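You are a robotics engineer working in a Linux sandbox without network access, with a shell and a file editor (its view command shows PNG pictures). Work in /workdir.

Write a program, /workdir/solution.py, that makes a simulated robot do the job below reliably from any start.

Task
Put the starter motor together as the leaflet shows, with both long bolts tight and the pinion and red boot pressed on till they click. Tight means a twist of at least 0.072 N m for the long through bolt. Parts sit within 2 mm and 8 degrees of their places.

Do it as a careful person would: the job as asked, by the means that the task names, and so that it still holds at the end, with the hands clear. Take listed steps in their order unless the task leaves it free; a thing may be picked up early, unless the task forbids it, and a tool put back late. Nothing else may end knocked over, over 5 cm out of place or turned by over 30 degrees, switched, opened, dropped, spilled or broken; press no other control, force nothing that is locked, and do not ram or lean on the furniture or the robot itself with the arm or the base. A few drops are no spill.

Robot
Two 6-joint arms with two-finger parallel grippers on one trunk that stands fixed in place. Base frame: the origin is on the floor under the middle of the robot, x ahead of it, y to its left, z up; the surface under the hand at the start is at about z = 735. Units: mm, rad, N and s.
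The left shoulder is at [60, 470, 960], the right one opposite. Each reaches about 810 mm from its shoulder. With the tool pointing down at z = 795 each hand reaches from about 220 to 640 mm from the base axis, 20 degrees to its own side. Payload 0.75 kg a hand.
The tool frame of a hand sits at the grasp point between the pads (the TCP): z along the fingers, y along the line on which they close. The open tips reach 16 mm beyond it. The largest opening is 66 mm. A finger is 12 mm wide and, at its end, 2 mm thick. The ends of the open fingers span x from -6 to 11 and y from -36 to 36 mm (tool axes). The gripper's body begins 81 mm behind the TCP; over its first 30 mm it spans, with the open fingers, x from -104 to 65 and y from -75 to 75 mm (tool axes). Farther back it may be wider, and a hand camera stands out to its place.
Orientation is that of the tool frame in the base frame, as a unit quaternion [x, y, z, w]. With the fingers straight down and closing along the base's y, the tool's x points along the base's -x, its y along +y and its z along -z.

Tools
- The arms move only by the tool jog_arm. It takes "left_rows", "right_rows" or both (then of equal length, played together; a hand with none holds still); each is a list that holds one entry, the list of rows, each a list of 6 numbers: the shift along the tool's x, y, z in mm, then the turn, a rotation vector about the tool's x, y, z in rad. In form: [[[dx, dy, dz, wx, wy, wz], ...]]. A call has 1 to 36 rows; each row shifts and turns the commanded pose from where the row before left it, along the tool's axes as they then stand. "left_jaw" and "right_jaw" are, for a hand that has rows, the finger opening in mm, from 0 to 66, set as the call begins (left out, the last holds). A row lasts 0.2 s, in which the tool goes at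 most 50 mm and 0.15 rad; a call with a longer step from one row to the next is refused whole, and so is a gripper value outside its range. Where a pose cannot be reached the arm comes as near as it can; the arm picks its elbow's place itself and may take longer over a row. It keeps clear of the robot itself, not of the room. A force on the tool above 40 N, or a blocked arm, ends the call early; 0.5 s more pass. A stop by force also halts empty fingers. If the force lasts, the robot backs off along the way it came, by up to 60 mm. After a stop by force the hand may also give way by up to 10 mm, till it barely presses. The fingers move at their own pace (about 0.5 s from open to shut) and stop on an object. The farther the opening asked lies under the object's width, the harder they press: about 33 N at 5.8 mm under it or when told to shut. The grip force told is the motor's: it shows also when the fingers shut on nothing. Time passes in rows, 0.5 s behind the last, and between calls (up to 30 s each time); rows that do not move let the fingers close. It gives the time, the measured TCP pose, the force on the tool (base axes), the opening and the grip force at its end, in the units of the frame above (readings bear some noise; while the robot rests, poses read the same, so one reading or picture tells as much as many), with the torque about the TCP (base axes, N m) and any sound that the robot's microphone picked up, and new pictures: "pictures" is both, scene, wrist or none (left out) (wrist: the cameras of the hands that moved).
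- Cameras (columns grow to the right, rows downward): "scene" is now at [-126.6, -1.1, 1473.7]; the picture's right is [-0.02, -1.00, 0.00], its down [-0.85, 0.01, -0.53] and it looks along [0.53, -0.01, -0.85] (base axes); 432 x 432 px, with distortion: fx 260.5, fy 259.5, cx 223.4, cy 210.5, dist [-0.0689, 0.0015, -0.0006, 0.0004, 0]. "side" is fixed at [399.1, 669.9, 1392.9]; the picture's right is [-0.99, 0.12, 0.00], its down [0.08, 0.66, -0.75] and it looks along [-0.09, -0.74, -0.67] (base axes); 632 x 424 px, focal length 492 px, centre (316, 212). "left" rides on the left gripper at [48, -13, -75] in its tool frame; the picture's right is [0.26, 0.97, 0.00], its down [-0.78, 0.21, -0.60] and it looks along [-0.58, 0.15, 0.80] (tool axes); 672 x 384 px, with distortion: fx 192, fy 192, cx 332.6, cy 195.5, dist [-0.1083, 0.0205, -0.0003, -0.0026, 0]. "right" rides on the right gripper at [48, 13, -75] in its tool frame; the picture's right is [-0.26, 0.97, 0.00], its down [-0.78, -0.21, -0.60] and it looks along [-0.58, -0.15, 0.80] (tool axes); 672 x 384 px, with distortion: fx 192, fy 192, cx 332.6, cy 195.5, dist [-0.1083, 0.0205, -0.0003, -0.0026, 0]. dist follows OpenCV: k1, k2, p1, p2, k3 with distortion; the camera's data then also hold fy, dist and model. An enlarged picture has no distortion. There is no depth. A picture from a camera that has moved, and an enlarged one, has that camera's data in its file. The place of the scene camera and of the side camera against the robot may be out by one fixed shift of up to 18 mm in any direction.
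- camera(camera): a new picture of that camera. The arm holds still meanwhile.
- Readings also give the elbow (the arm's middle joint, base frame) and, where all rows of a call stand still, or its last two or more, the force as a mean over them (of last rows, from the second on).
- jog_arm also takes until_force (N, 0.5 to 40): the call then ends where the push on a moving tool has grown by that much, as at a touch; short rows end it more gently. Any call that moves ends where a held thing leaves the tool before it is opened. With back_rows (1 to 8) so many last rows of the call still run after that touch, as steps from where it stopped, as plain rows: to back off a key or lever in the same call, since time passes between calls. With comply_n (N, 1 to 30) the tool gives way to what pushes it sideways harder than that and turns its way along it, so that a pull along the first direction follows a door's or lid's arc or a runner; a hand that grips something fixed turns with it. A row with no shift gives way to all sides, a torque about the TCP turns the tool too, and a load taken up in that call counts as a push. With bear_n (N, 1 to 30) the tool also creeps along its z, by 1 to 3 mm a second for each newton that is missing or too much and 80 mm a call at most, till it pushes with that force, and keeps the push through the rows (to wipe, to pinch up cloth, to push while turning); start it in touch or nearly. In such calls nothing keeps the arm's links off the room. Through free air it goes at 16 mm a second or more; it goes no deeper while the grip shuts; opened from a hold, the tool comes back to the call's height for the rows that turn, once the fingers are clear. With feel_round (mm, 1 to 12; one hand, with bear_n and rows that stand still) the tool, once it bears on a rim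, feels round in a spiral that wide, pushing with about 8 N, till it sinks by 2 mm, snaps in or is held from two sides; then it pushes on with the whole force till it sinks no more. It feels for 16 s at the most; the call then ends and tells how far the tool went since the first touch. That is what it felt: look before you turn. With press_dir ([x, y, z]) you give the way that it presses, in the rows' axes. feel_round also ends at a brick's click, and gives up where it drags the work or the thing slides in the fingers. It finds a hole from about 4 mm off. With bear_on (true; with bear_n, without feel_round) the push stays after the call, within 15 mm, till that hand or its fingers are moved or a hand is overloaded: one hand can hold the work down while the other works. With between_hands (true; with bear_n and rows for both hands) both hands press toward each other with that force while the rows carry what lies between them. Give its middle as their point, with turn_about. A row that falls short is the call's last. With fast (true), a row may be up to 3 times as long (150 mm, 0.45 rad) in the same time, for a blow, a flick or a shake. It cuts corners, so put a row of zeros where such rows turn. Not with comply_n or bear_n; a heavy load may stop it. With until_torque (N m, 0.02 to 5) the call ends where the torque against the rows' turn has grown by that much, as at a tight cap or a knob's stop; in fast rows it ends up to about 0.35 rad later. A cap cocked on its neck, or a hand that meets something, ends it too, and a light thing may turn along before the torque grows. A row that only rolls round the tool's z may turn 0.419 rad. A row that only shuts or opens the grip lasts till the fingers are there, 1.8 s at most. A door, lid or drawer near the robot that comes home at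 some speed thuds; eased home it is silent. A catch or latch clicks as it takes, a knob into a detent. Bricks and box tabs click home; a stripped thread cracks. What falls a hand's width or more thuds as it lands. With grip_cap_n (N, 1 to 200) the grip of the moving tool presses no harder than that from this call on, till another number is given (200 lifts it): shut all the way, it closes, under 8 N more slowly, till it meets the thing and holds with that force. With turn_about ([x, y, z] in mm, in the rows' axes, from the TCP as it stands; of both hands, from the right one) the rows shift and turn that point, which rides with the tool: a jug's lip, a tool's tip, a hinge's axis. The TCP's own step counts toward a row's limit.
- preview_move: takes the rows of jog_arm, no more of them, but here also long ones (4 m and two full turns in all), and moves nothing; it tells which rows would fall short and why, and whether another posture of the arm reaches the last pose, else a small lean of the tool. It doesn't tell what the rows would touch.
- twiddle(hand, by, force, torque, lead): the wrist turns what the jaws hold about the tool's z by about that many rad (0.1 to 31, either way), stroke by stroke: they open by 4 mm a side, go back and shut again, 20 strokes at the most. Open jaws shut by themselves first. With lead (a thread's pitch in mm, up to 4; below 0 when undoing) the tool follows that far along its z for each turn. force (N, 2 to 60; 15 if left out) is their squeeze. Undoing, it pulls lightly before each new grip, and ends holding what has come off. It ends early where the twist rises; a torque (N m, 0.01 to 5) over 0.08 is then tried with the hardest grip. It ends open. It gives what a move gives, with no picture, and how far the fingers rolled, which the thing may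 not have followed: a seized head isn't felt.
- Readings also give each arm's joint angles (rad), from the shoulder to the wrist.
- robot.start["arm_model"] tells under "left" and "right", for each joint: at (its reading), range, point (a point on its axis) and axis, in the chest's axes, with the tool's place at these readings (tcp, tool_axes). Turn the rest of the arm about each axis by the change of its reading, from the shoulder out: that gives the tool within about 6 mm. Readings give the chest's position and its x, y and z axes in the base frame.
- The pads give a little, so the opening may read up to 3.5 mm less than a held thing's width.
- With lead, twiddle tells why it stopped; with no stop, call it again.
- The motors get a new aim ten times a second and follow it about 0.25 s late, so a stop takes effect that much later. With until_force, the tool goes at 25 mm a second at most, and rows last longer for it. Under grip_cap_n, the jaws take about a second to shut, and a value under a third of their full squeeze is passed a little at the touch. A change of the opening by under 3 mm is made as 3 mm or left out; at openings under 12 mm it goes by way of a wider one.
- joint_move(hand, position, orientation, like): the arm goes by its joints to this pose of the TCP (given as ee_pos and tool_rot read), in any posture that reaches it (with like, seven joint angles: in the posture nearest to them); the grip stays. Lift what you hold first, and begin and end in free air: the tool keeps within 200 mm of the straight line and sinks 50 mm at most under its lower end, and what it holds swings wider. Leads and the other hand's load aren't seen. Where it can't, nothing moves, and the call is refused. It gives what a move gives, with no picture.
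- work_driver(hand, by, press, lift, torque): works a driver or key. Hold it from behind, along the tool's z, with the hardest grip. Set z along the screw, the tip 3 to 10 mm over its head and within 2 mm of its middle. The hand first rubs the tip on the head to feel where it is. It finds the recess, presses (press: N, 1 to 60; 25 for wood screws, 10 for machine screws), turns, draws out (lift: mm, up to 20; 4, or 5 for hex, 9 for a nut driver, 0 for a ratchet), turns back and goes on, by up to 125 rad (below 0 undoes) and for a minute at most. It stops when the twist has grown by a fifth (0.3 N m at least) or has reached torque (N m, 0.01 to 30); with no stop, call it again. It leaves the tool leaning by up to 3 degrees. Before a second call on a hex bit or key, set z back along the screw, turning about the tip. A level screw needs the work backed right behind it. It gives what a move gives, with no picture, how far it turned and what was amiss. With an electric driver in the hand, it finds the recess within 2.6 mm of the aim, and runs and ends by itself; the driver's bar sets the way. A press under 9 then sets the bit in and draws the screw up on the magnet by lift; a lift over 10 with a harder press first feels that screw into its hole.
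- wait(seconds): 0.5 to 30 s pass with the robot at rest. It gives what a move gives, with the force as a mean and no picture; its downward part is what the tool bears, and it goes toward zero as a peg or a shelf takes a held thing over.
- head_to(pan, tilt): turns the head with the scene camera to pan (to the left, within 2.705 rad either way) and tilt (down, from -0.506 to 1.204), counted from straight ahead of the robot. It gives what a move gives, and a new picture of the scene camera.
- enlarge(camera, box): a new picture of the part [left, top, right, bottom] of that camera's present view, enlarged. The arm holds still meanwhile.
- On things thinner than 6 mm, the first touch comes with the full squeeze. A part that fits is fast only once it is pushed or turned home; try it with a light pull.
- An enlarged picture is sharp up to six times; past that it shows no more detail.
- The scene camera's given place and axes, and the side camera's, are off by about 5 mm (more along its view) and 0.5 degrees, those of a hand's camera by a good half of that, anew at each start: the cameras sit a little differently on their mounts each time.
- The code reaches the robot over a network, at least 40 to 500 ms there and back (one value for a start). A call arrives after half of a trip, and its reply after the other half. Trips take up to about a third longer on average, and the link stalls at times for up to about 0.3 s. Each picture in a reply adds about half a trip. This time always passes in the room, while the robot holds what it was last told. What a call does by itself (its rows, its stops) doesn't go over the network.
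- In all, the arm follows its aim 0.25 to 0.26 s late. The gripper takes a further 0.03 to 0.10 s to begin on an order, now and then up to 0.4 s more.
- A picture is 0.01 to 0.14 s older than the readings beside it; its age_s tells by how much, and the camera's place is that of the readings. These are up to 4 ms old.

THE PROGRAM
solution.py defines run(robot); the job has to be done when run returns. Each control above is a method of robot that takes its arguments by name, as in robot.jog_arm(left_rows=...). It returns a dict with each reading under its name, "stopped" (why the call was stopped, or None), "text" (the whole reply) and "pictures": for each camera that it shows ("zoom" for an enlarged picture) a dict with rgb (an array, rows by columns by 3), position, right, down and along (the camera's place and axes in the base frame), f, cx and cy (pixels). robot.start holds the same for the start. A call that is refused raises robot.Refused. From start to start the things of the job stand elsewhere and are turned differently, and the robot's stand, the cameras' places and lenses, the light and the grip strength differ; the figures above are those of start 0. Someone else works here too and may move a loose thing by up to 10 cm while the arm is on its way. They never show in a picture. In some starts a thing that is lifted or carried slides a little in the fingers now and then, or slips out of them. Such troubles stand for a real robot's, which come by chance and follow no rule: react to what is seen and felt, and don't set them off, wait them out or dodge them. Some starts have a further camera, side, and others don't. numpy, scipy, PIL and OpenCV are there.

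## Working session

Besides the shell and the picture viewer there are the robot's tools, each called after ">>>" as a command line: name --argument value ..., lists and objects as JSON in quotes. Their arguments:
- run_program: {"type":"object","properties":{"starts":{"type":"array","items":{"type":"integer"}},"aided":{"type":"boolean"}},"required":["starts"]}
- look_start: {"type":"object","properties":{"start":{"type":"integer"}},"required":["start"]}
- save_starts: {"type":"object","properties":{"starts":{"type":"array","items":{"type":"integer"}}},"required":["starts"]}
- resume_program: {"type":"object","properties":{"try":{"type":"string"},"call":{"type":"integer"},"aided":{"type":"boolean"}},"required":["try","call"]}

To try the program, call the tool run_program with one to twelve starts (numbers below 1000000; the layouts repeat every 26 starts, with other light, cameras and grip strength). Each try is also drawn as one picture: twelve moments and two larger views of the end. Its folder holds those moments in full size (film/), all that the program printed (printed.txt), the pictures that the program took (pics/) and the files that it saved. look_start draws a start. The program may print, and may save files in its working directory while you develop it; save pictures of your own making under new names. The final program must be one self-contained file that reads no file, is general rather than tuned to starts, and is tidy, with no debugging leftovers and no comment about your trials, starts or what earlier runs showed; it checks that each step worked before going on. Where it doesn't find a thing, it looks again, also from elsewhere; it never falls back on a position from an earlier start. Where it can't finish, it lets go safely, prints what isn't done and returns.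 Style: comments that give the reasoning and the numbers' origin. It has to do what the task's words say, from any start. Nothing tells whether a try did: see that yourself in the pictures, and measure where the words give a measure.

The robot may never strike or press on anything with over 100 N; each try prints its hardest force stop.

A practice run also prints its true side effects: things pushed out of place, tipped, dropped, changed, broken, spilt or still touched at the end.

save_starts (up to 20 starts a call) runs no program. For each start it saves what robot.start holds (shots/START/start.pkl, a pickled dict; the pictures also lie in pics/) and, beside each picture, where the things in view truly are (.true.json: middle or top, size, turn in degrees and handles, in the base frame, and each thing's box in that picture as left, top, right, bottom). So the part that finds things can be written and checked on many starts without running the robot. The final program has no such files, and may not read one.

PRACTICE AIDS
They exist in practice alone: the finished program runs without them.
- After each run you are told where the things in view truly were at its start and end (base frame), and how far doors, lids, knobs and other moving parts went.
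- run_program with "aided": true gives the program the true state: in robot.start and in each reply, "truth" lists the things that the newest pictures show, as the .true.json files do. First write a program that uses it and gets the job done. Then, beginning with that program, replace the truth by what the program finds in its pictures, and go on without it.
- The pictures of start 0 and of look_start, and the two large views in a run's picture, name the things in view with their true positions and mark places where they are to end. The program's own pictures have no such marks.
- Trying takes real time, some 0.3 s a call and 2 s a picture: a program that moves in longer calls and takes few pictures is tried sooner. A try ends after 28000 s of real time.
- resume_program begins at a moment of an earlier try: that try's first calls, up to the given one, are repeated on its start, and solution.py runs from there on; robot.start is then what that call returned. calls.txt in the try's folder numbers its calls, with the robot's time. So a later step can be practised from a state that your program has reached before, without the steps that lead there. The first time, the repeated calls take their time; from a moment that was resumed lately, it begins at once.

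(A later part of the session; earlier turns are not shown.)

>>> run_program --starts '[278,280,258,259,260,261,262,263,264,265]'

```text
start 278: the program ran to its end; ended at 1933 s after 960 calls; force stops 0; side effects: none; picture: runs/076_start278/film.png
truly, at the start (base frame, mm): starter end bracket middle [412.0, 70.0, 756.0], turned -90.0 degrees; ball bearing middle [355.0, 170.0, 756.0], turned -90.0 degrees; brown brush holder middle [355.0, 245.0, 758.0], turned -90.0 degrees; carbon brush middle [386.0, 176.0, 751.0], turned 59.0 degrees; carbon brush middle [445.0, 192.0, 751.0], turned 42.0 degrees; starter armature middle [470.0, 361.0, 795.0], turned -51.0 degrees; red seal ring middle [355.0, 325.0, 754.0], turned -90.0 degrees; black magnet housing middle [515.0, 253.0, 773.0], turned 112.0 degrees; brass shim middle [355.0, -25.0, 754.0], turned -90.0 degrees; starter nose cover middle [516.0, -35.0, 756.0], turned -147.0 degrees; long through bolt middle [485.0, -135.0, 782.0], turned -90.0 degrees; long through bolt middle [485.0, -185.0, 782.0], turned -90.0 degrees; steel pinion middle [324.0, 100.0, 751.0], turned -87.0 degrees; red terminal boot middle [561.0, 35.0, 742.0], turned -98.0 degrees; green cross screwdriver middle [280.0, -80.0, 760.0], turned -90.0 degrees; starter parts board middle [385.0, 70.0, 765.0], turned -90.0 degrees
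truly, at the end (base frame, mm): starter end bracket middle [407.0, 77.0, 756.0], turned -98.0 degrees; ball bearing middle [404.0, 78.0, 756.0], turned -76.0 degrees; brown brush holder middle [404.0, 78.0, 763.0], turned -98.0 degrees; carbon brush middle [402.0, 63.0, 766.0], turned 81.0 degrees; carbon brush middle [406.0, 92.0, 766.0], turned 82.0 degrees; starter armature middle [405.0, 78.0, 798.0], turned -86.0 degrees; red seal ring middle [405.0, 78.0, 757.0], turned -55.0 degrees; black magnet housing middle [405.0, 78.0, 787.0], turned 78.0 degrees; brass shim middle [404.0, 78.0, 813.0], turned -53.0 degrees; starter nose cover middle [405.0, 78.0, 822.0], turned -98.0 degrees; long through bolt middle [409.0, 111.0, 788.0], turned -61.0 degrees; long through bolt middle [400.0, 44.0, 788.0], turned -160.0 degrees; steel pinion middle [405.0, 78.0, 842.0], turned -73.0 degrees; red terminal boot middle [365.0, 83.0, 765.0], turned 134.0 degrees; red patch lead middle [514.0, -545.0, 737.0]; yellow patch lead middle [514.0, -415.0, 737.0]
The starter motor is put together.

start 280: the program ran to its end; ended at 1974 s after 1033 calls; force stops 1, the hardest at 42 N; side effects: none; picture: runs/076_start280/film.png
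truly, at the start (base frame, mm): starter end bracket middle [362.0, -80.0, 756.0], turned -90.0 degrees; ball bearing middle [305.0, 20.0, 756.0], turned -90.0 degrees; brown brush holder middle [305.0, 95.0, 758.0], turned -90.0 degrees; carbon brush middle [534.0, -167.0, 741.0], turned -47.0 degrees; carbon brush middle [395.0, 105.0, 751.0], turned -54.0 degrees; starter armature middle [545.0, 48.0, 753.0], turned -49.0 degrees; red seal ring middle [305.0, 175.0, 754.0], turned -90.0 degrees; black magnet housing middle [476.0, 154.0, 773.0], turned 0.0 degrees; brass shim middle [305.0, -175.0, 754.0], turned -90.0 degrees; starter nose cover middle [355.0, -249.0, 756.0], turned -122.0 degrees; long through bolt middle [435.0, -285.0, 782.0], turned -90.0 degrees; long through bolt middle [435.0, -335.0, 782.0], turned -90.0 degrees; steel pinion middle [510.0, -49.0, 741.0], turned 116.0 degrees; red terminal boot middle [396.0, -142.0, 752.0], turned 172.0 degrees; starter parts board middle [335.0, -80.0, 765.0], turned -90.0 degrees; green cross screwdriver middle [230.0, -230.0, 760.0], turned -90.0 degrees
truly, at the end (base frame, mm): starter end bracket middle [368.0, -101.0, 756.0], turned -110.0 degrees; ball bearing middle [366.0, -100.0, 756.0], turned -144.0 degrees; brown brush holder middle [366.0, -101.0, 763.0], turned -111.0 degrees; carbon brush middle [361.0, -114.0, 766.0], turned -110.0 degrees; carbon brush middle [371.0, -87.0, 766.0], turned -110.0 degrees; starter armature middle [366.0, -100.0, 798.0], turned 54.0 degrees; red seal ring middle [367.0, -100.0, 757.0], turned -159.0 degrees; black magnet housing middle [366.0, -101.0, 787.0], turned -77.0 degrees; brass shim middle [366.0, -101.0, 813.0], turned -48.0 degrees;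 starter nose cover middle [367.0, -101.0, 822.0], turned -110.0 degrees; long through bolt middle [377.0, -68.0, 788.0], turned -177.0 degrees; long through bolt middle [354.0, -132.0, 788.0], turned 166.0 degrees; steel pinion middle [366.0, -100.0, 842.0], turned 140.0 degrees; red terminal boot middle [328.0, -87.0, 765.0], turned -55.0 degrees; yellow patch lead middle [464.0, -565.0, 737.0]; orange work shirt middle [539.0, 445.0, 781.0], its own corners (two of the hem, then the upper outer ends) [[499.0, 485.0, 737.0], [433.0, 410.0, 737.0], [555.0, 385.0, 736.0], [463.0, 551.0, 736.0]], the middle of its top edge [540.0, 447.0, 737.0], 12% lying open
The starter motor is put together.

start 258: the program ran to its end; ended at 2134 s after 954 calls; force stops 0; side effects: none; picture: runs/076_start258/film.png
truly, at the start (base frame, mm): starter end bracket middle [347.0, -129.0, 756.0], turned -91.0 degrees; ball bearing middle [293.0, -28.0, 756.0], turned -91.0 degrees; brown brush holder middle [295.0, 47.0, 758.0], turned -91.0 degrees; carbon brush middle [404.0, -59.0, 751.0], turned -33.0 degrees; carbon brush middle [405.0, -6.0, 751.0], turned -160.0 degrees; starter armature middle [379.0, 59.0, 795.0], turned 28.0 degrees; red seal ring middle [297.0, 127.0, 754.0], turned -91.0 degrees; black magnet housing middle [456.0, 117.0, 773.0], turned 172.0 degrees; brass shim middle [288.0, -223.0, 754.0], turned -91.0 degrees; starter nose cover middle [296.0, -298.0, 756.0], turned -91.0 degrees; long through bolt middle [415.0, -336.0, 782.0], turned -91.0 degrees; long through bolt middle [413.0, -386.0, 782.0], turned -91.0 degrees; steel pinion middle [360.0, -63.0, 751.0], turned -99.0 degrees; red terminal boot middle [515.0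, -110.0, 742.0], turned 61.0 degrees; starter parts board middle [320.0, -129.0, 765.0], turned -91.0 degrees; green cross screwdriver middle [211.0, -276.0, 760.0], turned -91.0 degrees
truly, at the end (base frame, mm): starter end bracket middle [350.0, -151.0, 756.0], turned -128.0 degrees; ball bearing middle [348.0, -149.0, 756.0], turned -142.0 degrees; brown brush holder middle [348.0, -149.0, 763.0], turned -128.0 degrees; carbon brush middle [339.0, -160.0, 766.0], turned -128.0 degrees; carbon brush middle [358.0, -137.0, 766.0], turned -129.0 degrees; starter armature middle [348.0, -149.0, 798.0], turned 24.0 degrees; red seal ring middle [348.0, -149.0, 757.0], turned -79.0 degrees; black magnet housing middle [348.0, -149.0, 787.0], turned 80.0 degrees; brass shim middle [348.0, -149.0, 813.0], turned -158.0 degrees; starter nose cover middle [347.0, -149.0, 822.0], turned -129.0 degrees; long through bolt middle [369.0, -123.0, 788.0], turned 136.0 degrees; long through bolt middle [327.0, -176.0, 788.0], turned 168.0 degrees; steel pinion middle [348.0, -149.0, 842.0], turned -118.0 degrees; red terminal boot middle [317.0, -125.0, 765.0], turned -64.0 degrees; yellow patch lead middle [464.0, -615.0, 737.0]; orange work shirt middle [539.0, 395.0, 781.0], its own corners (two of the hem, then the upper outer ends) [[499.0, 435.0, 737.0], [433.0, 361.0, 737.0], [555.0, 335.0, 736.0], [463.0, 502.0, 736.0]], the middle of its top edge [540.0, 397.0, 737.0], 12% lying open
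The starter motor is put together.

start 259: the program ran to its end; ended at 2267 s after 1125 calls; force stops 0; side effects: none; picture: runs/076_start259/film.png
truly, at the start (base frame, mm): starter end bracket middle [412.0, 20.0, 756.0], turned -90.0 degrees; ball bearing middle [355.0, 120.0, 756.0], turned -90.0 degrees; brown brush holder middle [355.0, 195.0, 758.0], turned -90.0 degrees; carbon brush middle [488.0, -12.0, 751.0], turned -50.0 degrees; starter armature middle [458.0, 144.0, 795.0], turned -82.0 degrees; red seal ring middle [355.0, 275.0, 754.0], turned -90.0 degrees; black magnet housing middle [460.0, 235.0, 773.0], turned -90.0 degrees; brass shim middle [355.0, -75.0, 754.0], turned -90.0 degrees; starter nose cover middle [412.0, -164.0, 756.0], turned -138.0 degrees; long through bolt middle [485.0, -185.0, 782.0], turned -90.0 degrees; long through bolt middle [485.0, -235.0, 782.0], turned -90.0 degrees; steel pinion middle [544.0, -157.0, 741.0], turned -14.0 degrees; red terminal boot middle [507.0, -69.0, 752.0], turned 173.0 degrees; green cross screwdriver middle [280.0, -130.0, 760.0], turned -90.0 degrees; starter parts board middle [385.0, 20.0, 765.0], turned -90.0 degrees
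truly, at the end (base frame, mm): starter end bracket middle [375.0, 15.0, 756.0], turned -113.0 degrees; ball bearing middle [373.0, 16.0, 756.0], turned -113.0 degrees; brown brush holder middle [372.0, 17.0, 763.0], turned -113.0 degrees; carbon brush middle [378.0, 30.0, 766.0], turned -112.0 degrees; carbon brush middle [366.0, 3.0, 766.0], turned -113.0 degrees; starter armature middle [373.0, 16.0, 798.0], turned -113.0 degrees; red seal ring middle [373.0, 16.0, 757.0], turned -143.0 degrees; black magnet housing middle [373.0, 16.0, 787.0], turned -141.0 degrees; brass shim middle [373.0, 16.0, 813.0], turned -136.0 degrees; starter nose cover middle [374.0, 16.0, 822.0], turned -113.0 degrees; long through bolt middle [386.0, 47.0, 788.0], turned -130.0 degrees; long through bolt middle [360.0, -15.0, 788.0], turned -168.0 degrees; steel pinion middle [373.0, 16.0, 842.0], turned 39.0 degrees; red terminal boot middle [336.0, 32.0, 765.0], turned -139.0 degrees; yellow patch lead middle [514.0, -465.0, 737.0]; red patch lead middle [514.0, -595.0, 737.0]
Setback: the right arm stopped: stopped in row 6 (right hand): the held thing left the tool; the commanded pose is now the measured one.
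The starter motor is put together.

start 260: the program ran to its end; ended at 1985 s after 938 calls; force stops 1, the hardest at 40 N; side effects: none; picture: runs/076_start260/film.png
truly, at the start (base frame, mm): starter end bracket middle [412.0, -30.0, 756.0], turned -90.0 degrees; ball bearing middle [355.0, 70.0, 756.0], turned -90.0 degrees; brown brush holder middle [355.0, 145.0, 758.0], turned -90.0 degrees; carbon brush middle [484.0, -100.0, 751.0], turned 160.0 degrees; carbon brush middle [507.0, 285.0, 741.0], turned 46.0 degrees; starter armature middle [515.0, 226.0, 795.0], turned 148.0 degrees; red seal ring middle [355.0, 225.0, 754.0], turned -90.0 degrees; black magnet housing middle [356.0, 310.0, 763.0], turned -54.0 degrees; brass shim middle [355.0, -125.0, 754.0], turned -90.0 degrees; starter nose cover middle [393.0, -205.0, 756.0], turned 12.0 degrees; long through bolt middle [485.0, -235.0, 782.0], turned -90.0 degrees; long through bolt middle [485.0, -285.0, 782.0], turned -90.0 degrees; steel pinion middle [557.0, 29.0, 741.0], turned 46.0 degrees; red terminal boot middle [323.0, 73.0, 752.0], turned -171.0 degrees; starter parts board middle [385.0, -30.0, 765.0], turned -90.0 degrees; green cross screwdriver middle [280.0, -180.0, 760.0], turned -90.0 degrees
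truly, at the end (base frame, mm): starter end bracket middle [385.0, -43.0, 756.0], turned -134.0 degrees; ball bearing middle [384.0, -42.0, 756.0], turned -149.0 degrees; brown brush holder middle [383.0, -41.0, 763.0], turned -135.0 degrees; carbon brush middle [373.0, -52.0, 766.0], turned 45.0 degrees; carbon brush middle [394.0, -31.0, 766.0], turned 45.0 degrees; starter armature middle [384.0, -42.0, 798.0], turned 80.0 degrees; red seal ring middle [384.0, -42.0, 757.0], turned -163.0 degrees; black magnet housing middle [384.0, -42.0, 787.0], turned 175.0 degrees; brass shim middle [384.0, -42.0, 813.0], turned -179.0 degrees; starter nose cover middle [384.0, -42.0, 822.0], turned 45.0 degrees; long through bolt middle [407.0, -17.0, 788.0], turned -166.0 degrees; long through bolt middle [360.0, -66.0, 788.0], turned 148.0 degrees; steel pinion middle [384.0, -42.0, 842.0], turned 72.0 degrees; red terminal boot middle [355.0, -14.0, 765.0], turned 101.0 degrees; yellow patch lead middle [514.0, -515.0, 737.0]; red patch lead middle [514.0, -645.0, 737.0]
The starter motor is put together.

start 261: the program ran to its end; ended at 1807 s after 944 calls; force stops 0; side effects: none; picture: runs/076_start261/film.png
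truly, at the start (base frame, mm): starter end bracket middle [362.0, -130.0, 756.0], turned -90.0 degrees; ball bearing middle [305.0, -30.0, 756.0], turned -90.0 degrees; brown brush holder middle [305.0, 45.0, 758.0], turned -90.0 degrees; carbon brush middle [440.0, -104.0, 751.0], turned 103.0 degrees; carbon brush middle [348.0, 59.0, 751.0], turned -168.0 degrees; starter armature middle [453.0, 163.0, 795.0], turned 9.0 degrees; red seal ring middle [305.0, 125.0, 754.0], turned -90.0 degrees; black magnet housing middle [434.0, 62.0, 773.0], turned 50.0 degrees; brass shim middle [305.0, -225.0, 754.0], turned -90.0 degrees; starter nose cover middle [334.0, -319.0, 756.0], turned 142.0 degrees; long through bolt middle [435.0, -335.0, 782.0], turned -90.0 degrees; long through bolt middle [435.0, -385.0, 782.0], turned -90.0 degrees; steel pinion middle [414.0, -205.0, 751.0], turned -99.0 degrees; red terminal boot middle [454.0, -285.0, 752.0], turned 146.0 degrees; starter parts board middle [335.0, -130.0, 765.0], turned -90.0 degrees; starter leaflet middle [643.0, -96.0, 868.0], turned -97.0 degrees
truly, at the end (base frame, mm): starter end bracket middle [366.0, -140.0, 756.0], turned -109.0 degrees; ball bearing middle [364.0, -140.0, 756.0], turned -120.0 degrees; brown brush holder middle [364.0, -140.0, 763.0], turned -109.0 degrees; carbon brush middle [360.0, -153.0, 766.0], turned 71.0 degrees; carbon brush middle [369.0, -125.0, 766.0], turned 71.0 degrees; starter armature middle [364.0, -140.0, 798.0], turned -84.0 degrees; red seal ring middle [364.0, -140.0, 757.0], turned 49.0 degrees; black magnet housing middle [364.0, -140.0, 787.0], turned 65.0 degrees; brass shim middle [364.0, -140.0, 813.0], turned -151.0 degrees; starter nose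 cover middle [363.0, -140.0, 822.0], turned 71.0 degrees; long through bolt middle [375.0, -108.0, 788.0], turned 140.0 degrees; long through bolt middle [353.0, -172.0, 788.0], turned -171.0 degrees; steel pinion middle [364.0, -140.0, 842.0], turned -64.0 degrees; red terminal boot middle [326.0, -127.0, 765.0], turned -119.0 degrees; yellow patch lead middle [464.0, -615.0, 737.0]; orange work shirt middle [539.0, 395.0, 781.0], its own corners (two of the hem, then the upper outer ends) [[499.0, 435.0, 737.0], [433.0, 361.0, 737.0], [555.0, 335.0, 736.0], [463.0, 502.0, 736.0]], the middle of its top edge [540.0, 397.0, 737.0], 12% lying open
The starter motor is put together.

start 262: the program ran to its end; ended at 2013 s after 1031 calls; force stops 0; side effects: none; picture: runs/076_start262/film.png
truly, at the start (base frame, mm): starter end bracket middle [412.0, 20.0, 756.0], turned -90.0 degrees; ball bearing middle [355.0, 120.0, 756.0], turned -90.0 degrees; brown brush holder middle [355.0, 195.0, 758.0], turned -90.0 degrees; carbon brush middle [554.0, -65.0, 741.0], turned 45.0 degrees; carbon brush middle [314.0, 347.0, 741.0], turned -153.0 degrees; starter armature middle [477.0, 304.0, 795.0], turned 65.0 degrees; red seal ring middle [355.0, 275.0, 754.0], turned -90.0 degrees; black magnet housing middle [437.0, 206.0, 773.0], turned 78.0 degrees; brass shim middle [355.0, -75.0, 754.0], turned -90.0 degrees; starter nose cover middle [365.0, -150.0, 756.0], turned -90.0 degrees; long through bolt middle [485.0, -185.0, 782.0], turned -90.0 degrees; long through bolt middle [485.0, -235.0, 782.0], turned -90.0 degrees; steel pinion middle [458.0, -67.0, 751.0], turned -17.0 degrees; red terminal boot middle [442.0, -120.0, 752.0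], turned -167.0 degrees; green cross screwdriver middle [280.0, -130.0, 760.0], turned -90.0 degrees; starter parts board middle [385.0, 20.0, 765.0], turned -90.0 degrees
truly, at the end (base frame, mm): starter end bracket middle [379.0, 10.0, 756.0], turned -117.0 degrees; ball bearing middle [377.0, 11.0, 756.0], turned -133.0 degrees; brown brush holder middle [377.0, 12.0, 763.0], turned -117.0 degrees; carbon brush middle [370.0, -1.0, 766.0], turned 63.0 degrees; carbon brush middle [383.0, 25.0, 766.0], turned 63.0 degrees; starter armature middle [377.0, 11.0, 798.0], turned -6.0 degrees; red seal ring middle [377.0, 11.0, 757.0], turned -150.0 degrees; black magnet housing middle [377.0, 11.0, 787.0], turned 31.0 degrees; brass shim middle [377.0, 11.0, 813.0], turned -147.0 degrees; starter nose cover middle [378.0, 11.0, 822.0], turned -117.0 degrees; long through bolt middle [392.0, 42.0, 788.0], turned 178.0 degrees; long through bolt middle [362.0, -19.0, 788.0], turned 166.0 degrees; steel pinion middle [377.0, 11.0, 842.0], turned -9.0 degrees; red terminal boot middle [341.0, 29.0, 765.0], turned -135.0 degrees; yellow patch lead middle [514.0, -465.0, 737.0]; red patch lead middle [514.0, -595.0, 737.0]
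The starter motor is put together.

start 263: the program ran to its end; ended at 1710 s after 934 calls; force stops 0; side effects: none; picture: runs/076_start263/film.png
truly, at the start (base frame, mm): starter end bracket middle [363.0, -87.0, 756.0], turned -87.0 degrees; ball bearing middle [300.0, 10.0, 756.0], turned -87.0 degrees; brown brush holder middle [297.0, 84.0, 758.0], turned -87.0 degrees; carbon brush middle [423.0, -254.0, 751.0], turned -121.0 degrees; carbon brush middle [477.0, 228.0, 741.0], turned -155.0 degrees; starter armature middle [298.0, 248.0, 785.0], turned -62.0 degrees; red seal ring middle [292.0, 164.0, 754.0], turned -87.0 degrees; black magnet housing middle [367.0, 166.0, 773.0], turned -179.0 degrees; brass shim middle [310.0, -185.0, 754.0], turned -87.0 degrees; starter nose cover middle [324.0, -260.0, 756.0], turned -87.0 degrees; long through bolt middle [446.0, -288.0, 782.0], turned -87.0 degrees; long through bolt middle [449.0, -338.0, 782.0], turned -87.0 degrees; steel pinion middle [454.0, -147.0, 751.0], turned -36.0 degrees; red terminal boot middle [287.0, -121.0, 752.0], turned 0.0 degrees; starter parts board middle [336.0, -89.0, 765.0], turned -87.0 degrees; starter leaflet middle [643.0, -87.0, 868.0], turned -80.0 degrees
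truly, at the end (base frame, mm): starter end bracket middle [359.0, -94.0, 756.0], turned -95.0 degrees; ball bearing middle [357.0, -94.0, 756.0], turned -121.0 degrees; brown brush holder middle [357.0, -94.0, 763.0], turned -93.0 degrees; carbon brush middle [356.0, -108.0, 766.0], turned -93.0 degrees; starter armature middle [357.0, -94.0, 798.0], turned -16.0 degrees; red seal ring middle [357.0, -93.0, 757.0], turned -140.0 degrees; black magnet housing middle [357.0, -93.0, 787.0], turned 114.0 degrees; brass shim middle [357.0, -94.0, 813.0], turned -44.0 degrees; starter nose cover middle [358.0, -93.0, 822.0], turned -95.0 degrees; long through bolt middle [360.0, -60.0, 788.0], turned -131.0 degrees; long through bolt middle [354.0, -128.0, 788.0], turned -171.0 degrees; steel pinion middle [357.0, -94.0, 842.0], turned 2.0 degrees; red terminal boot middle [317.0, -91.0, 765.0], turned 101.0 degrees; yellow patch lead middle [464.0, -565.0, 737.0]; orange work shirt middle [539.0, 445.0, 781.0], its own corners (two of the hem, then the upper outer ends) [[499.0, 485.0, 737.0], [433.0, 410.0, 737.0], [555.0, 385.0, 736.0], [463.0, 551.0, 736.0]], the middle of its top edge [540.0, 447.0, 737.0], 12% lying open; red patch lead middle [464.0, -695.0, 737.0]
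Setback: the boot sits badly in the fingers.
Setback: the boot sits badly in the fingers.
The starter motor is put together.

start 264: the program ran to its end; ended at 2552 s after 1283 calls; force stops 0; side effects: none; picture: runs/076_start264/film.png
truly, at the start (base frame, mm): starter end bracket middle [406.0, -43.0, 756.0], turned -91.0 degrees; ball bearing middle [351.0, 58.0, 756.0], turned -91.0 degrees; brown brush holder middle [353.0, 133.0, 758.0], turned -91.0 degrees; carbon brush middle [448.0, -167.0, 751.0], turned 155.0 degrees; carbon brush middle [468.0, 117.0, 751.0], turned -44.0 degrees; starter armature middle [538.0, 180.0, 785.0], turned 175.0 degrees; red seal ring middle [354.0, 213.0, 754.0], turned -91.0 degrees; black magnet housing middle [434.0, 218.0, 773.0], turned 35.0 degrees; brass shim middle [347.0, -137.0, 754.0], turned -91.0 degrees; starter nose cover middle [356.0, -212.0, 756.0], turned -91.0 degrees; long through bolt middle [475.0, -249.0, 782.0], turned -91.0 degrees; long through bolt middle [474.0, -299.0, 782.0], turned -91.0 degrees; steel pinion middle [548.0, -15.0, 741.0], turned -95.0 degrees; red terminal boot middle [487.0, -50.0, 752.0], turned -61.0 degrees; green cross screwdriver middle [271.0, -190.0, 760.0], turned -91.0 degrees; starter parts board middle [379.0, -43.0, 765.0], turned -91.0 degrees
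truly, at the end (base frame, mm): starter end bracket middle [355.0, -55.0, 756.0], turned -100.0 degrees; ball bearing middle [353.0, -54.0, 756.0], turned -61.0 degrees; brown brush holder middle [353.0, -54.0, 763.0], turned -98.0 degrees; carbon brush middle [350.0, -68.0, 766.0], turned 82.0 degrees; carbon brush middle [355.0, -39.0, 766.0], turned -99.0 degrees; starter armature middle [353.0, -54.0, 798.0], turned 126.0 degrees; red seal ring middle [353.0, -54.0, 757.0], turned -143.0 degrees; black magnet housing middle [353.0, -54.0, 787.0], turned -43.0 degrees; brass shim middle [353.0, -55.0, 813.0], turned -136.0 degrees; starter nose cover middle [353.0, -54.0, 822.0], turned -100.0 degrees; long through bolt middle [359.0, -21.0, 788.0], turned 164.0 degrees; long through bolt middle [347.0, -88.0, 788.0], turned -168.0 degrees; steel pinion middle [353.0, -54.0, 842.0], turned 84.0 degrees; red terminal boot middle [313.0, -48.0, 765.0], turned -97.0 degrees; yellow patch lead middle [514.0, -515.0, 737.0]; orange work shirt middle [589.0, 495.0, 781.0], its own corners (two of the hem, then the upper outer ends) [[549.0, 535.0, 737.0], [483.0, 460.0, 737.0], [605.0, 435.0, 736.0], [513.0, 601.0, 736.0]], the middle of its top edge [590.0, 497.0, 737.0], 12% lying open
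Setback: the left arm stopped: stopped in row 5 (left hand): the held thing left the tool; the commanded pose is now the measured one.
Setback: the right arm stopped: stopped in row 5 (right hand): the held thing left the tool; the commanded pose is now the measured one.
Setback: the pinion is not where it was.
Setback: the pinion is not where it was.
The starter motor is put together.

start 265: the program ran to its end; ended at 2051 s after 1080 calls; force stops 0; side effects: none; picture: runs/076_start265/film.png
truly, at the start (base frame, mm): starter end bracket middle [412.0, -130.0, 756.0], turned -90.0 degrees; ball bearing middle [355.0, -30.0, 756.0], turned -90.0 degrees; brown brush holder middle [355.0, 45.0, 758.0], turned -90.0 degrees; carbon brush middle [427.0, -208.0, 751.0], turned 75.0 degrees; carbon brush middle [449.0, 87.0, 751.0], turned 150.0 degrees; starter armature middle [425.0, 19.0, 795.0], turned 61.0 degrees; red seal ring middle [355.0, 125.0, 754.0], turned -90.0 degrees; black magnet housing middle [334.0, 203.0, 763.0], turned 122.0 degrees; brass shim middle [355.0, -225.0, 754.0], turned -90.0 degrees; starter nose cover middle [382.0, -318.0, 756.0], turned 88.0 degrees; long through bolt middle [485.0, -335.0, 782.0], turned -90.0 degrees; long through bolt middle [485.0, -385.0, 782.0], turned -90.0 degrees; steel pinion middle [505.0, -175.0, 751.0], turned -45.0 degrees; red terminal boot middle [441.0, -300.0, 753.0], turned 158.0 degrees; green cross screwdriver middle [280.0, -280.0, 760.0], turned -90.0 degrees; starter parts board middle [385.0, -130.0, 765.0], turned -90.0 degrees
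truly, at the end (base frame, mm): starter end bracket middle [409.0, -149.0, 756.0], turned -117.0 degrees; ball bearing middle [408.0, -149.0, 756.0], turned -154.0 degrees; brown brush holder middle [407.0, -149.0, 763.0], turned -117.0 degrees; carbon brush middle [401.0, -161.0, 766.0], turned 63.0 degrees; carbon brush middle [414.0, -136.0, 766.0], turned 63.0 degrees; starter armature middle [407.0, -149.0, 798.0], turned 53.0 degrees; red seal ring middle [407.0, -148.0, 757.0], turned -56.0 degrees; black magnet housing middle [407.0, -149.0, 787.0], turned -69.0 degrees; brass shim middle [408.0, -149.0, 813.0], turned -77.0 degrees; starter nose cover middle [407.0, -148.0, 822.0], turned 63.0 degrees; long through bolt middle [423.0, -118.0, 788.0], turned 134.0 degrees; long through bolt middle [392.0, -179.0, 788.0], turned 180.0 degrees; steel pinion middle [407.0, -149.0, 842.0], turned -56.0 degrees; red terminal boot middle [372.0, -130.0, 765.0], turned 166.0 degrees; green cross screwdriver middle [279.0, -280.0, 760.0], turned -90.0 degrees; yellow patch lead middle [514.0, -615.0, 737.0]
Setback: the boot sits badly in the fingers.
The starter motor is put together.
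```

```bash
cd /workdir; cmp solution.py bak/solution_B.py && echo same; for s in 278 280 258 259 260 261 262 263 264 265; do echo "== $s: clicks: $(grep -ciE 'click|snap' runs/076_start$s/calls.txt)"; done; ls runs/076_start263; ls runs/076_start263/film; head -3 runs/076_start263/calls.txt | cut -c1-300; grep -n "def press" -A45 solution.py | head -70
```

```text
same
== 278: clicks: 0
== 280: clicks: 0
== 258: clicks: 0
== 259: clicks: 0
== 260: clicks: 0
== 261: clicks: 0
== 262: clicks: 0
== 263: clicks: 0
== 264: clicks: 0
== 265: clicks: 0
calls.txt
film
film.png
pics
printed.txt
solution.py
00_0s.png
01_66s.png
02_131s.png
03_192s.png
04_276s.png
05_387s.png
06_595s.png
07_821s.png
08_1012s.png
09_1191s.png
10_1471s.png
11_1710s.png
1 0.8 s joint_move
2 5.6 s jog_arm
3 6.4 s joint_move
2453:    def press(self, step, part):
2454-        """Press harder and harder until it clicks. The push also drags the fingertips sideways, and a part that
2455-        they tip by half a millimetre jams. So they are steered back, and later from side to side through the middle."""
2456-        arm, T = self.plan_push(step, part)
2457-        # If this push fails in any way, the next one will come from another side.
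2458-        part.mishaps.append((arm, T[:3, :3]))
2459-        self.touch_top(step, arm, T)
2460-        q, start, aside = arm.q, apply(arm.tool, Z * TIP), np.zeros(3)
2461-        for count, push in enumerate(PUSHES):
2462-            with contextlib.suppress(Stopped):
2463-                arm.exert(aside - push * Z, q, 5)
2464-            moved = apply(arm.tool, Z * TIP) - start
2465-            # Fingers that stay on the part move by under 4 mm.
2466-            if self.clicked or np.linalg.norm(moved) > 4.5:
2467-                break
2468-            wanted = rot(Z * count * 135 * DEG) @ X * 0.8 * (6 < count < 14)
2469-            aside = aside + 4 * (wanted - moved * [1, 1, 0])
2470-            aside *= 12 / max(np.linalg.norm(aside), 12)
2471-        arm.bear(0)
2472-        self.room.lift_clear(arm)
2473-        if not self.clicked:
2474-            raise Trouble(f"the {step.kind.name} does not click")
2475-
2476-    def inspect(self, step, part):
2477-        """Whether a part has gone home; a second look, from elsewhere, has the last word.
2478-        If it has not, it keeps the pose in which it is seen, or None."""
2479-        kind, left = step.kind, part.T
2480-        for yaw in (0, 60):
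2481-            part.T = nearest_alike(kind, self.course(step, 0), left)
2482-            top = apply(part.T, Z * kind.height)
2483-            near = [arm for arm in self.arms if not yaw and kind is not BOLT and np.linalg.norm(arm.tool[:3, 3] - top) < 70]
2484-            arm = near[0] if near else self.look_at(top, 45, yaw, apply(part.T, Z * 4) if kind is BOLT else None)
2485-            self.sight_motor(arm, part.centre)
2486-            part.T = seated = nearest_alike(kind, self.course(step, 0), left)
2487-            view, others = arm.look(self.frame(part, seated, 9)), self.surroundings(part)
2488-            # If its guide holds it sideways, its place in the picture tells its height.
2489-            home = fit_edges(kind.solids, seated, [view], [0.4, 0.4, 2, 0.015, 0.015, 0.05], others, 8)
2490-            guesses = [left] + askew(kind, seated) + [up(h) @ seated for h in (0, step.inside, step.mouth)]
2491-            free = match(kind.solids, guesses, view, 4 + 0.3 * kind.radius, [3, 3, 2, 0.06, 0.06, 0.06], others, 4, 5.5)
2492-            off, free_off = gap(seated, home.T), gap(seated, free.T)
2493-            if kind is RING and not any(shows_orange(view, (kind.solids, fit.T), others) for fit in (home, free)):
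2494-                # The bare bracket's rim has much the same edges.
2495-                free = free._replace(share=0)
2496-                continue
2497-            elsewhere = np.abs(free_off[:3]).max() > 2 or np.linalg.norm(free_off[3:]) > 5 * DEG
2498-            astray = off[2] > (3.5 if kind in PRESS_POINTS else 1.8) or math.hypot(*off[:2]) > 2.3
```

View /workdir/runs/076_start263/film.png

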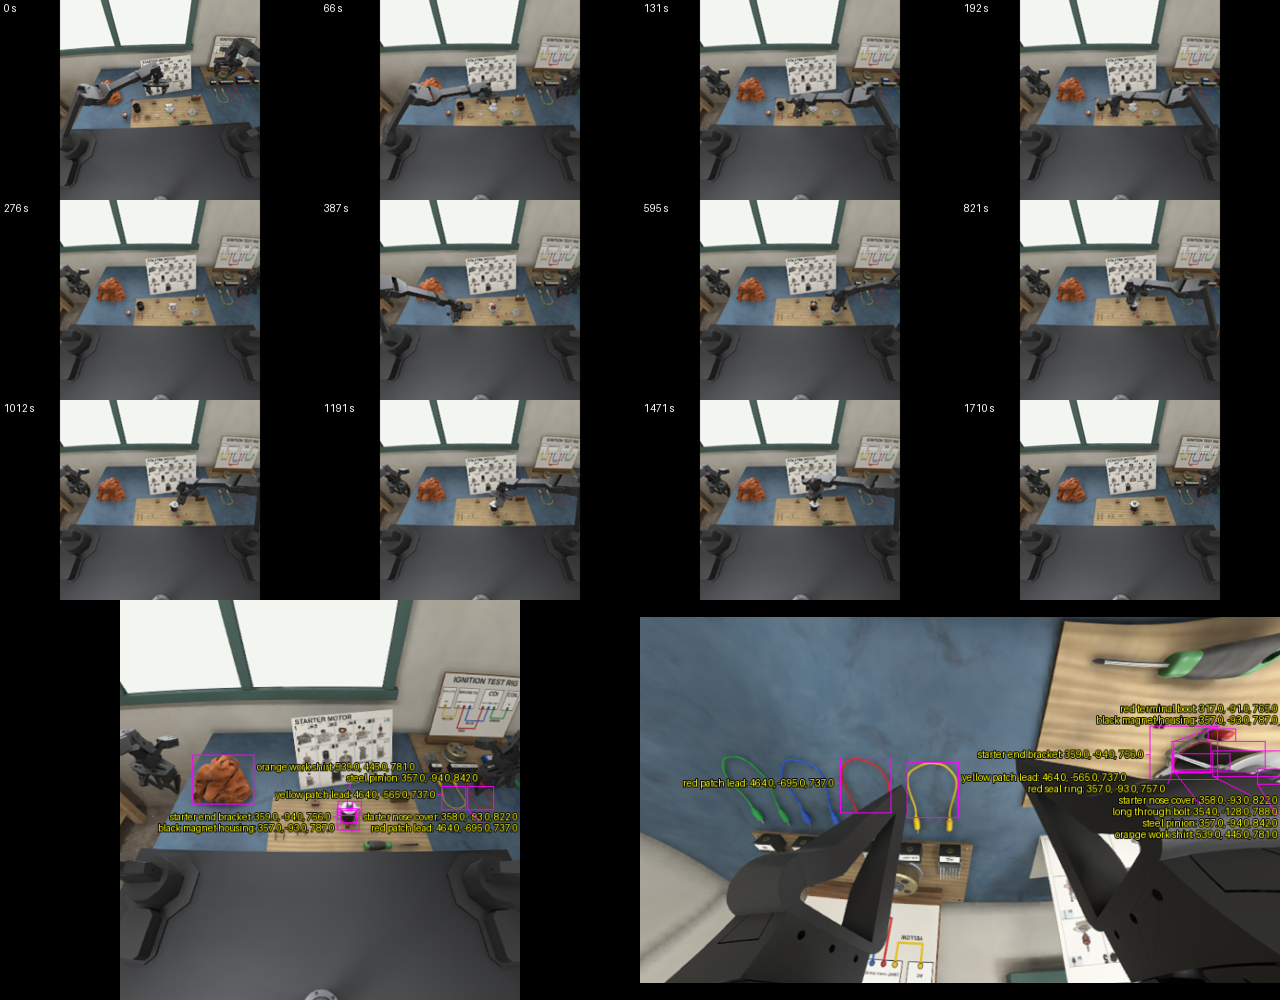

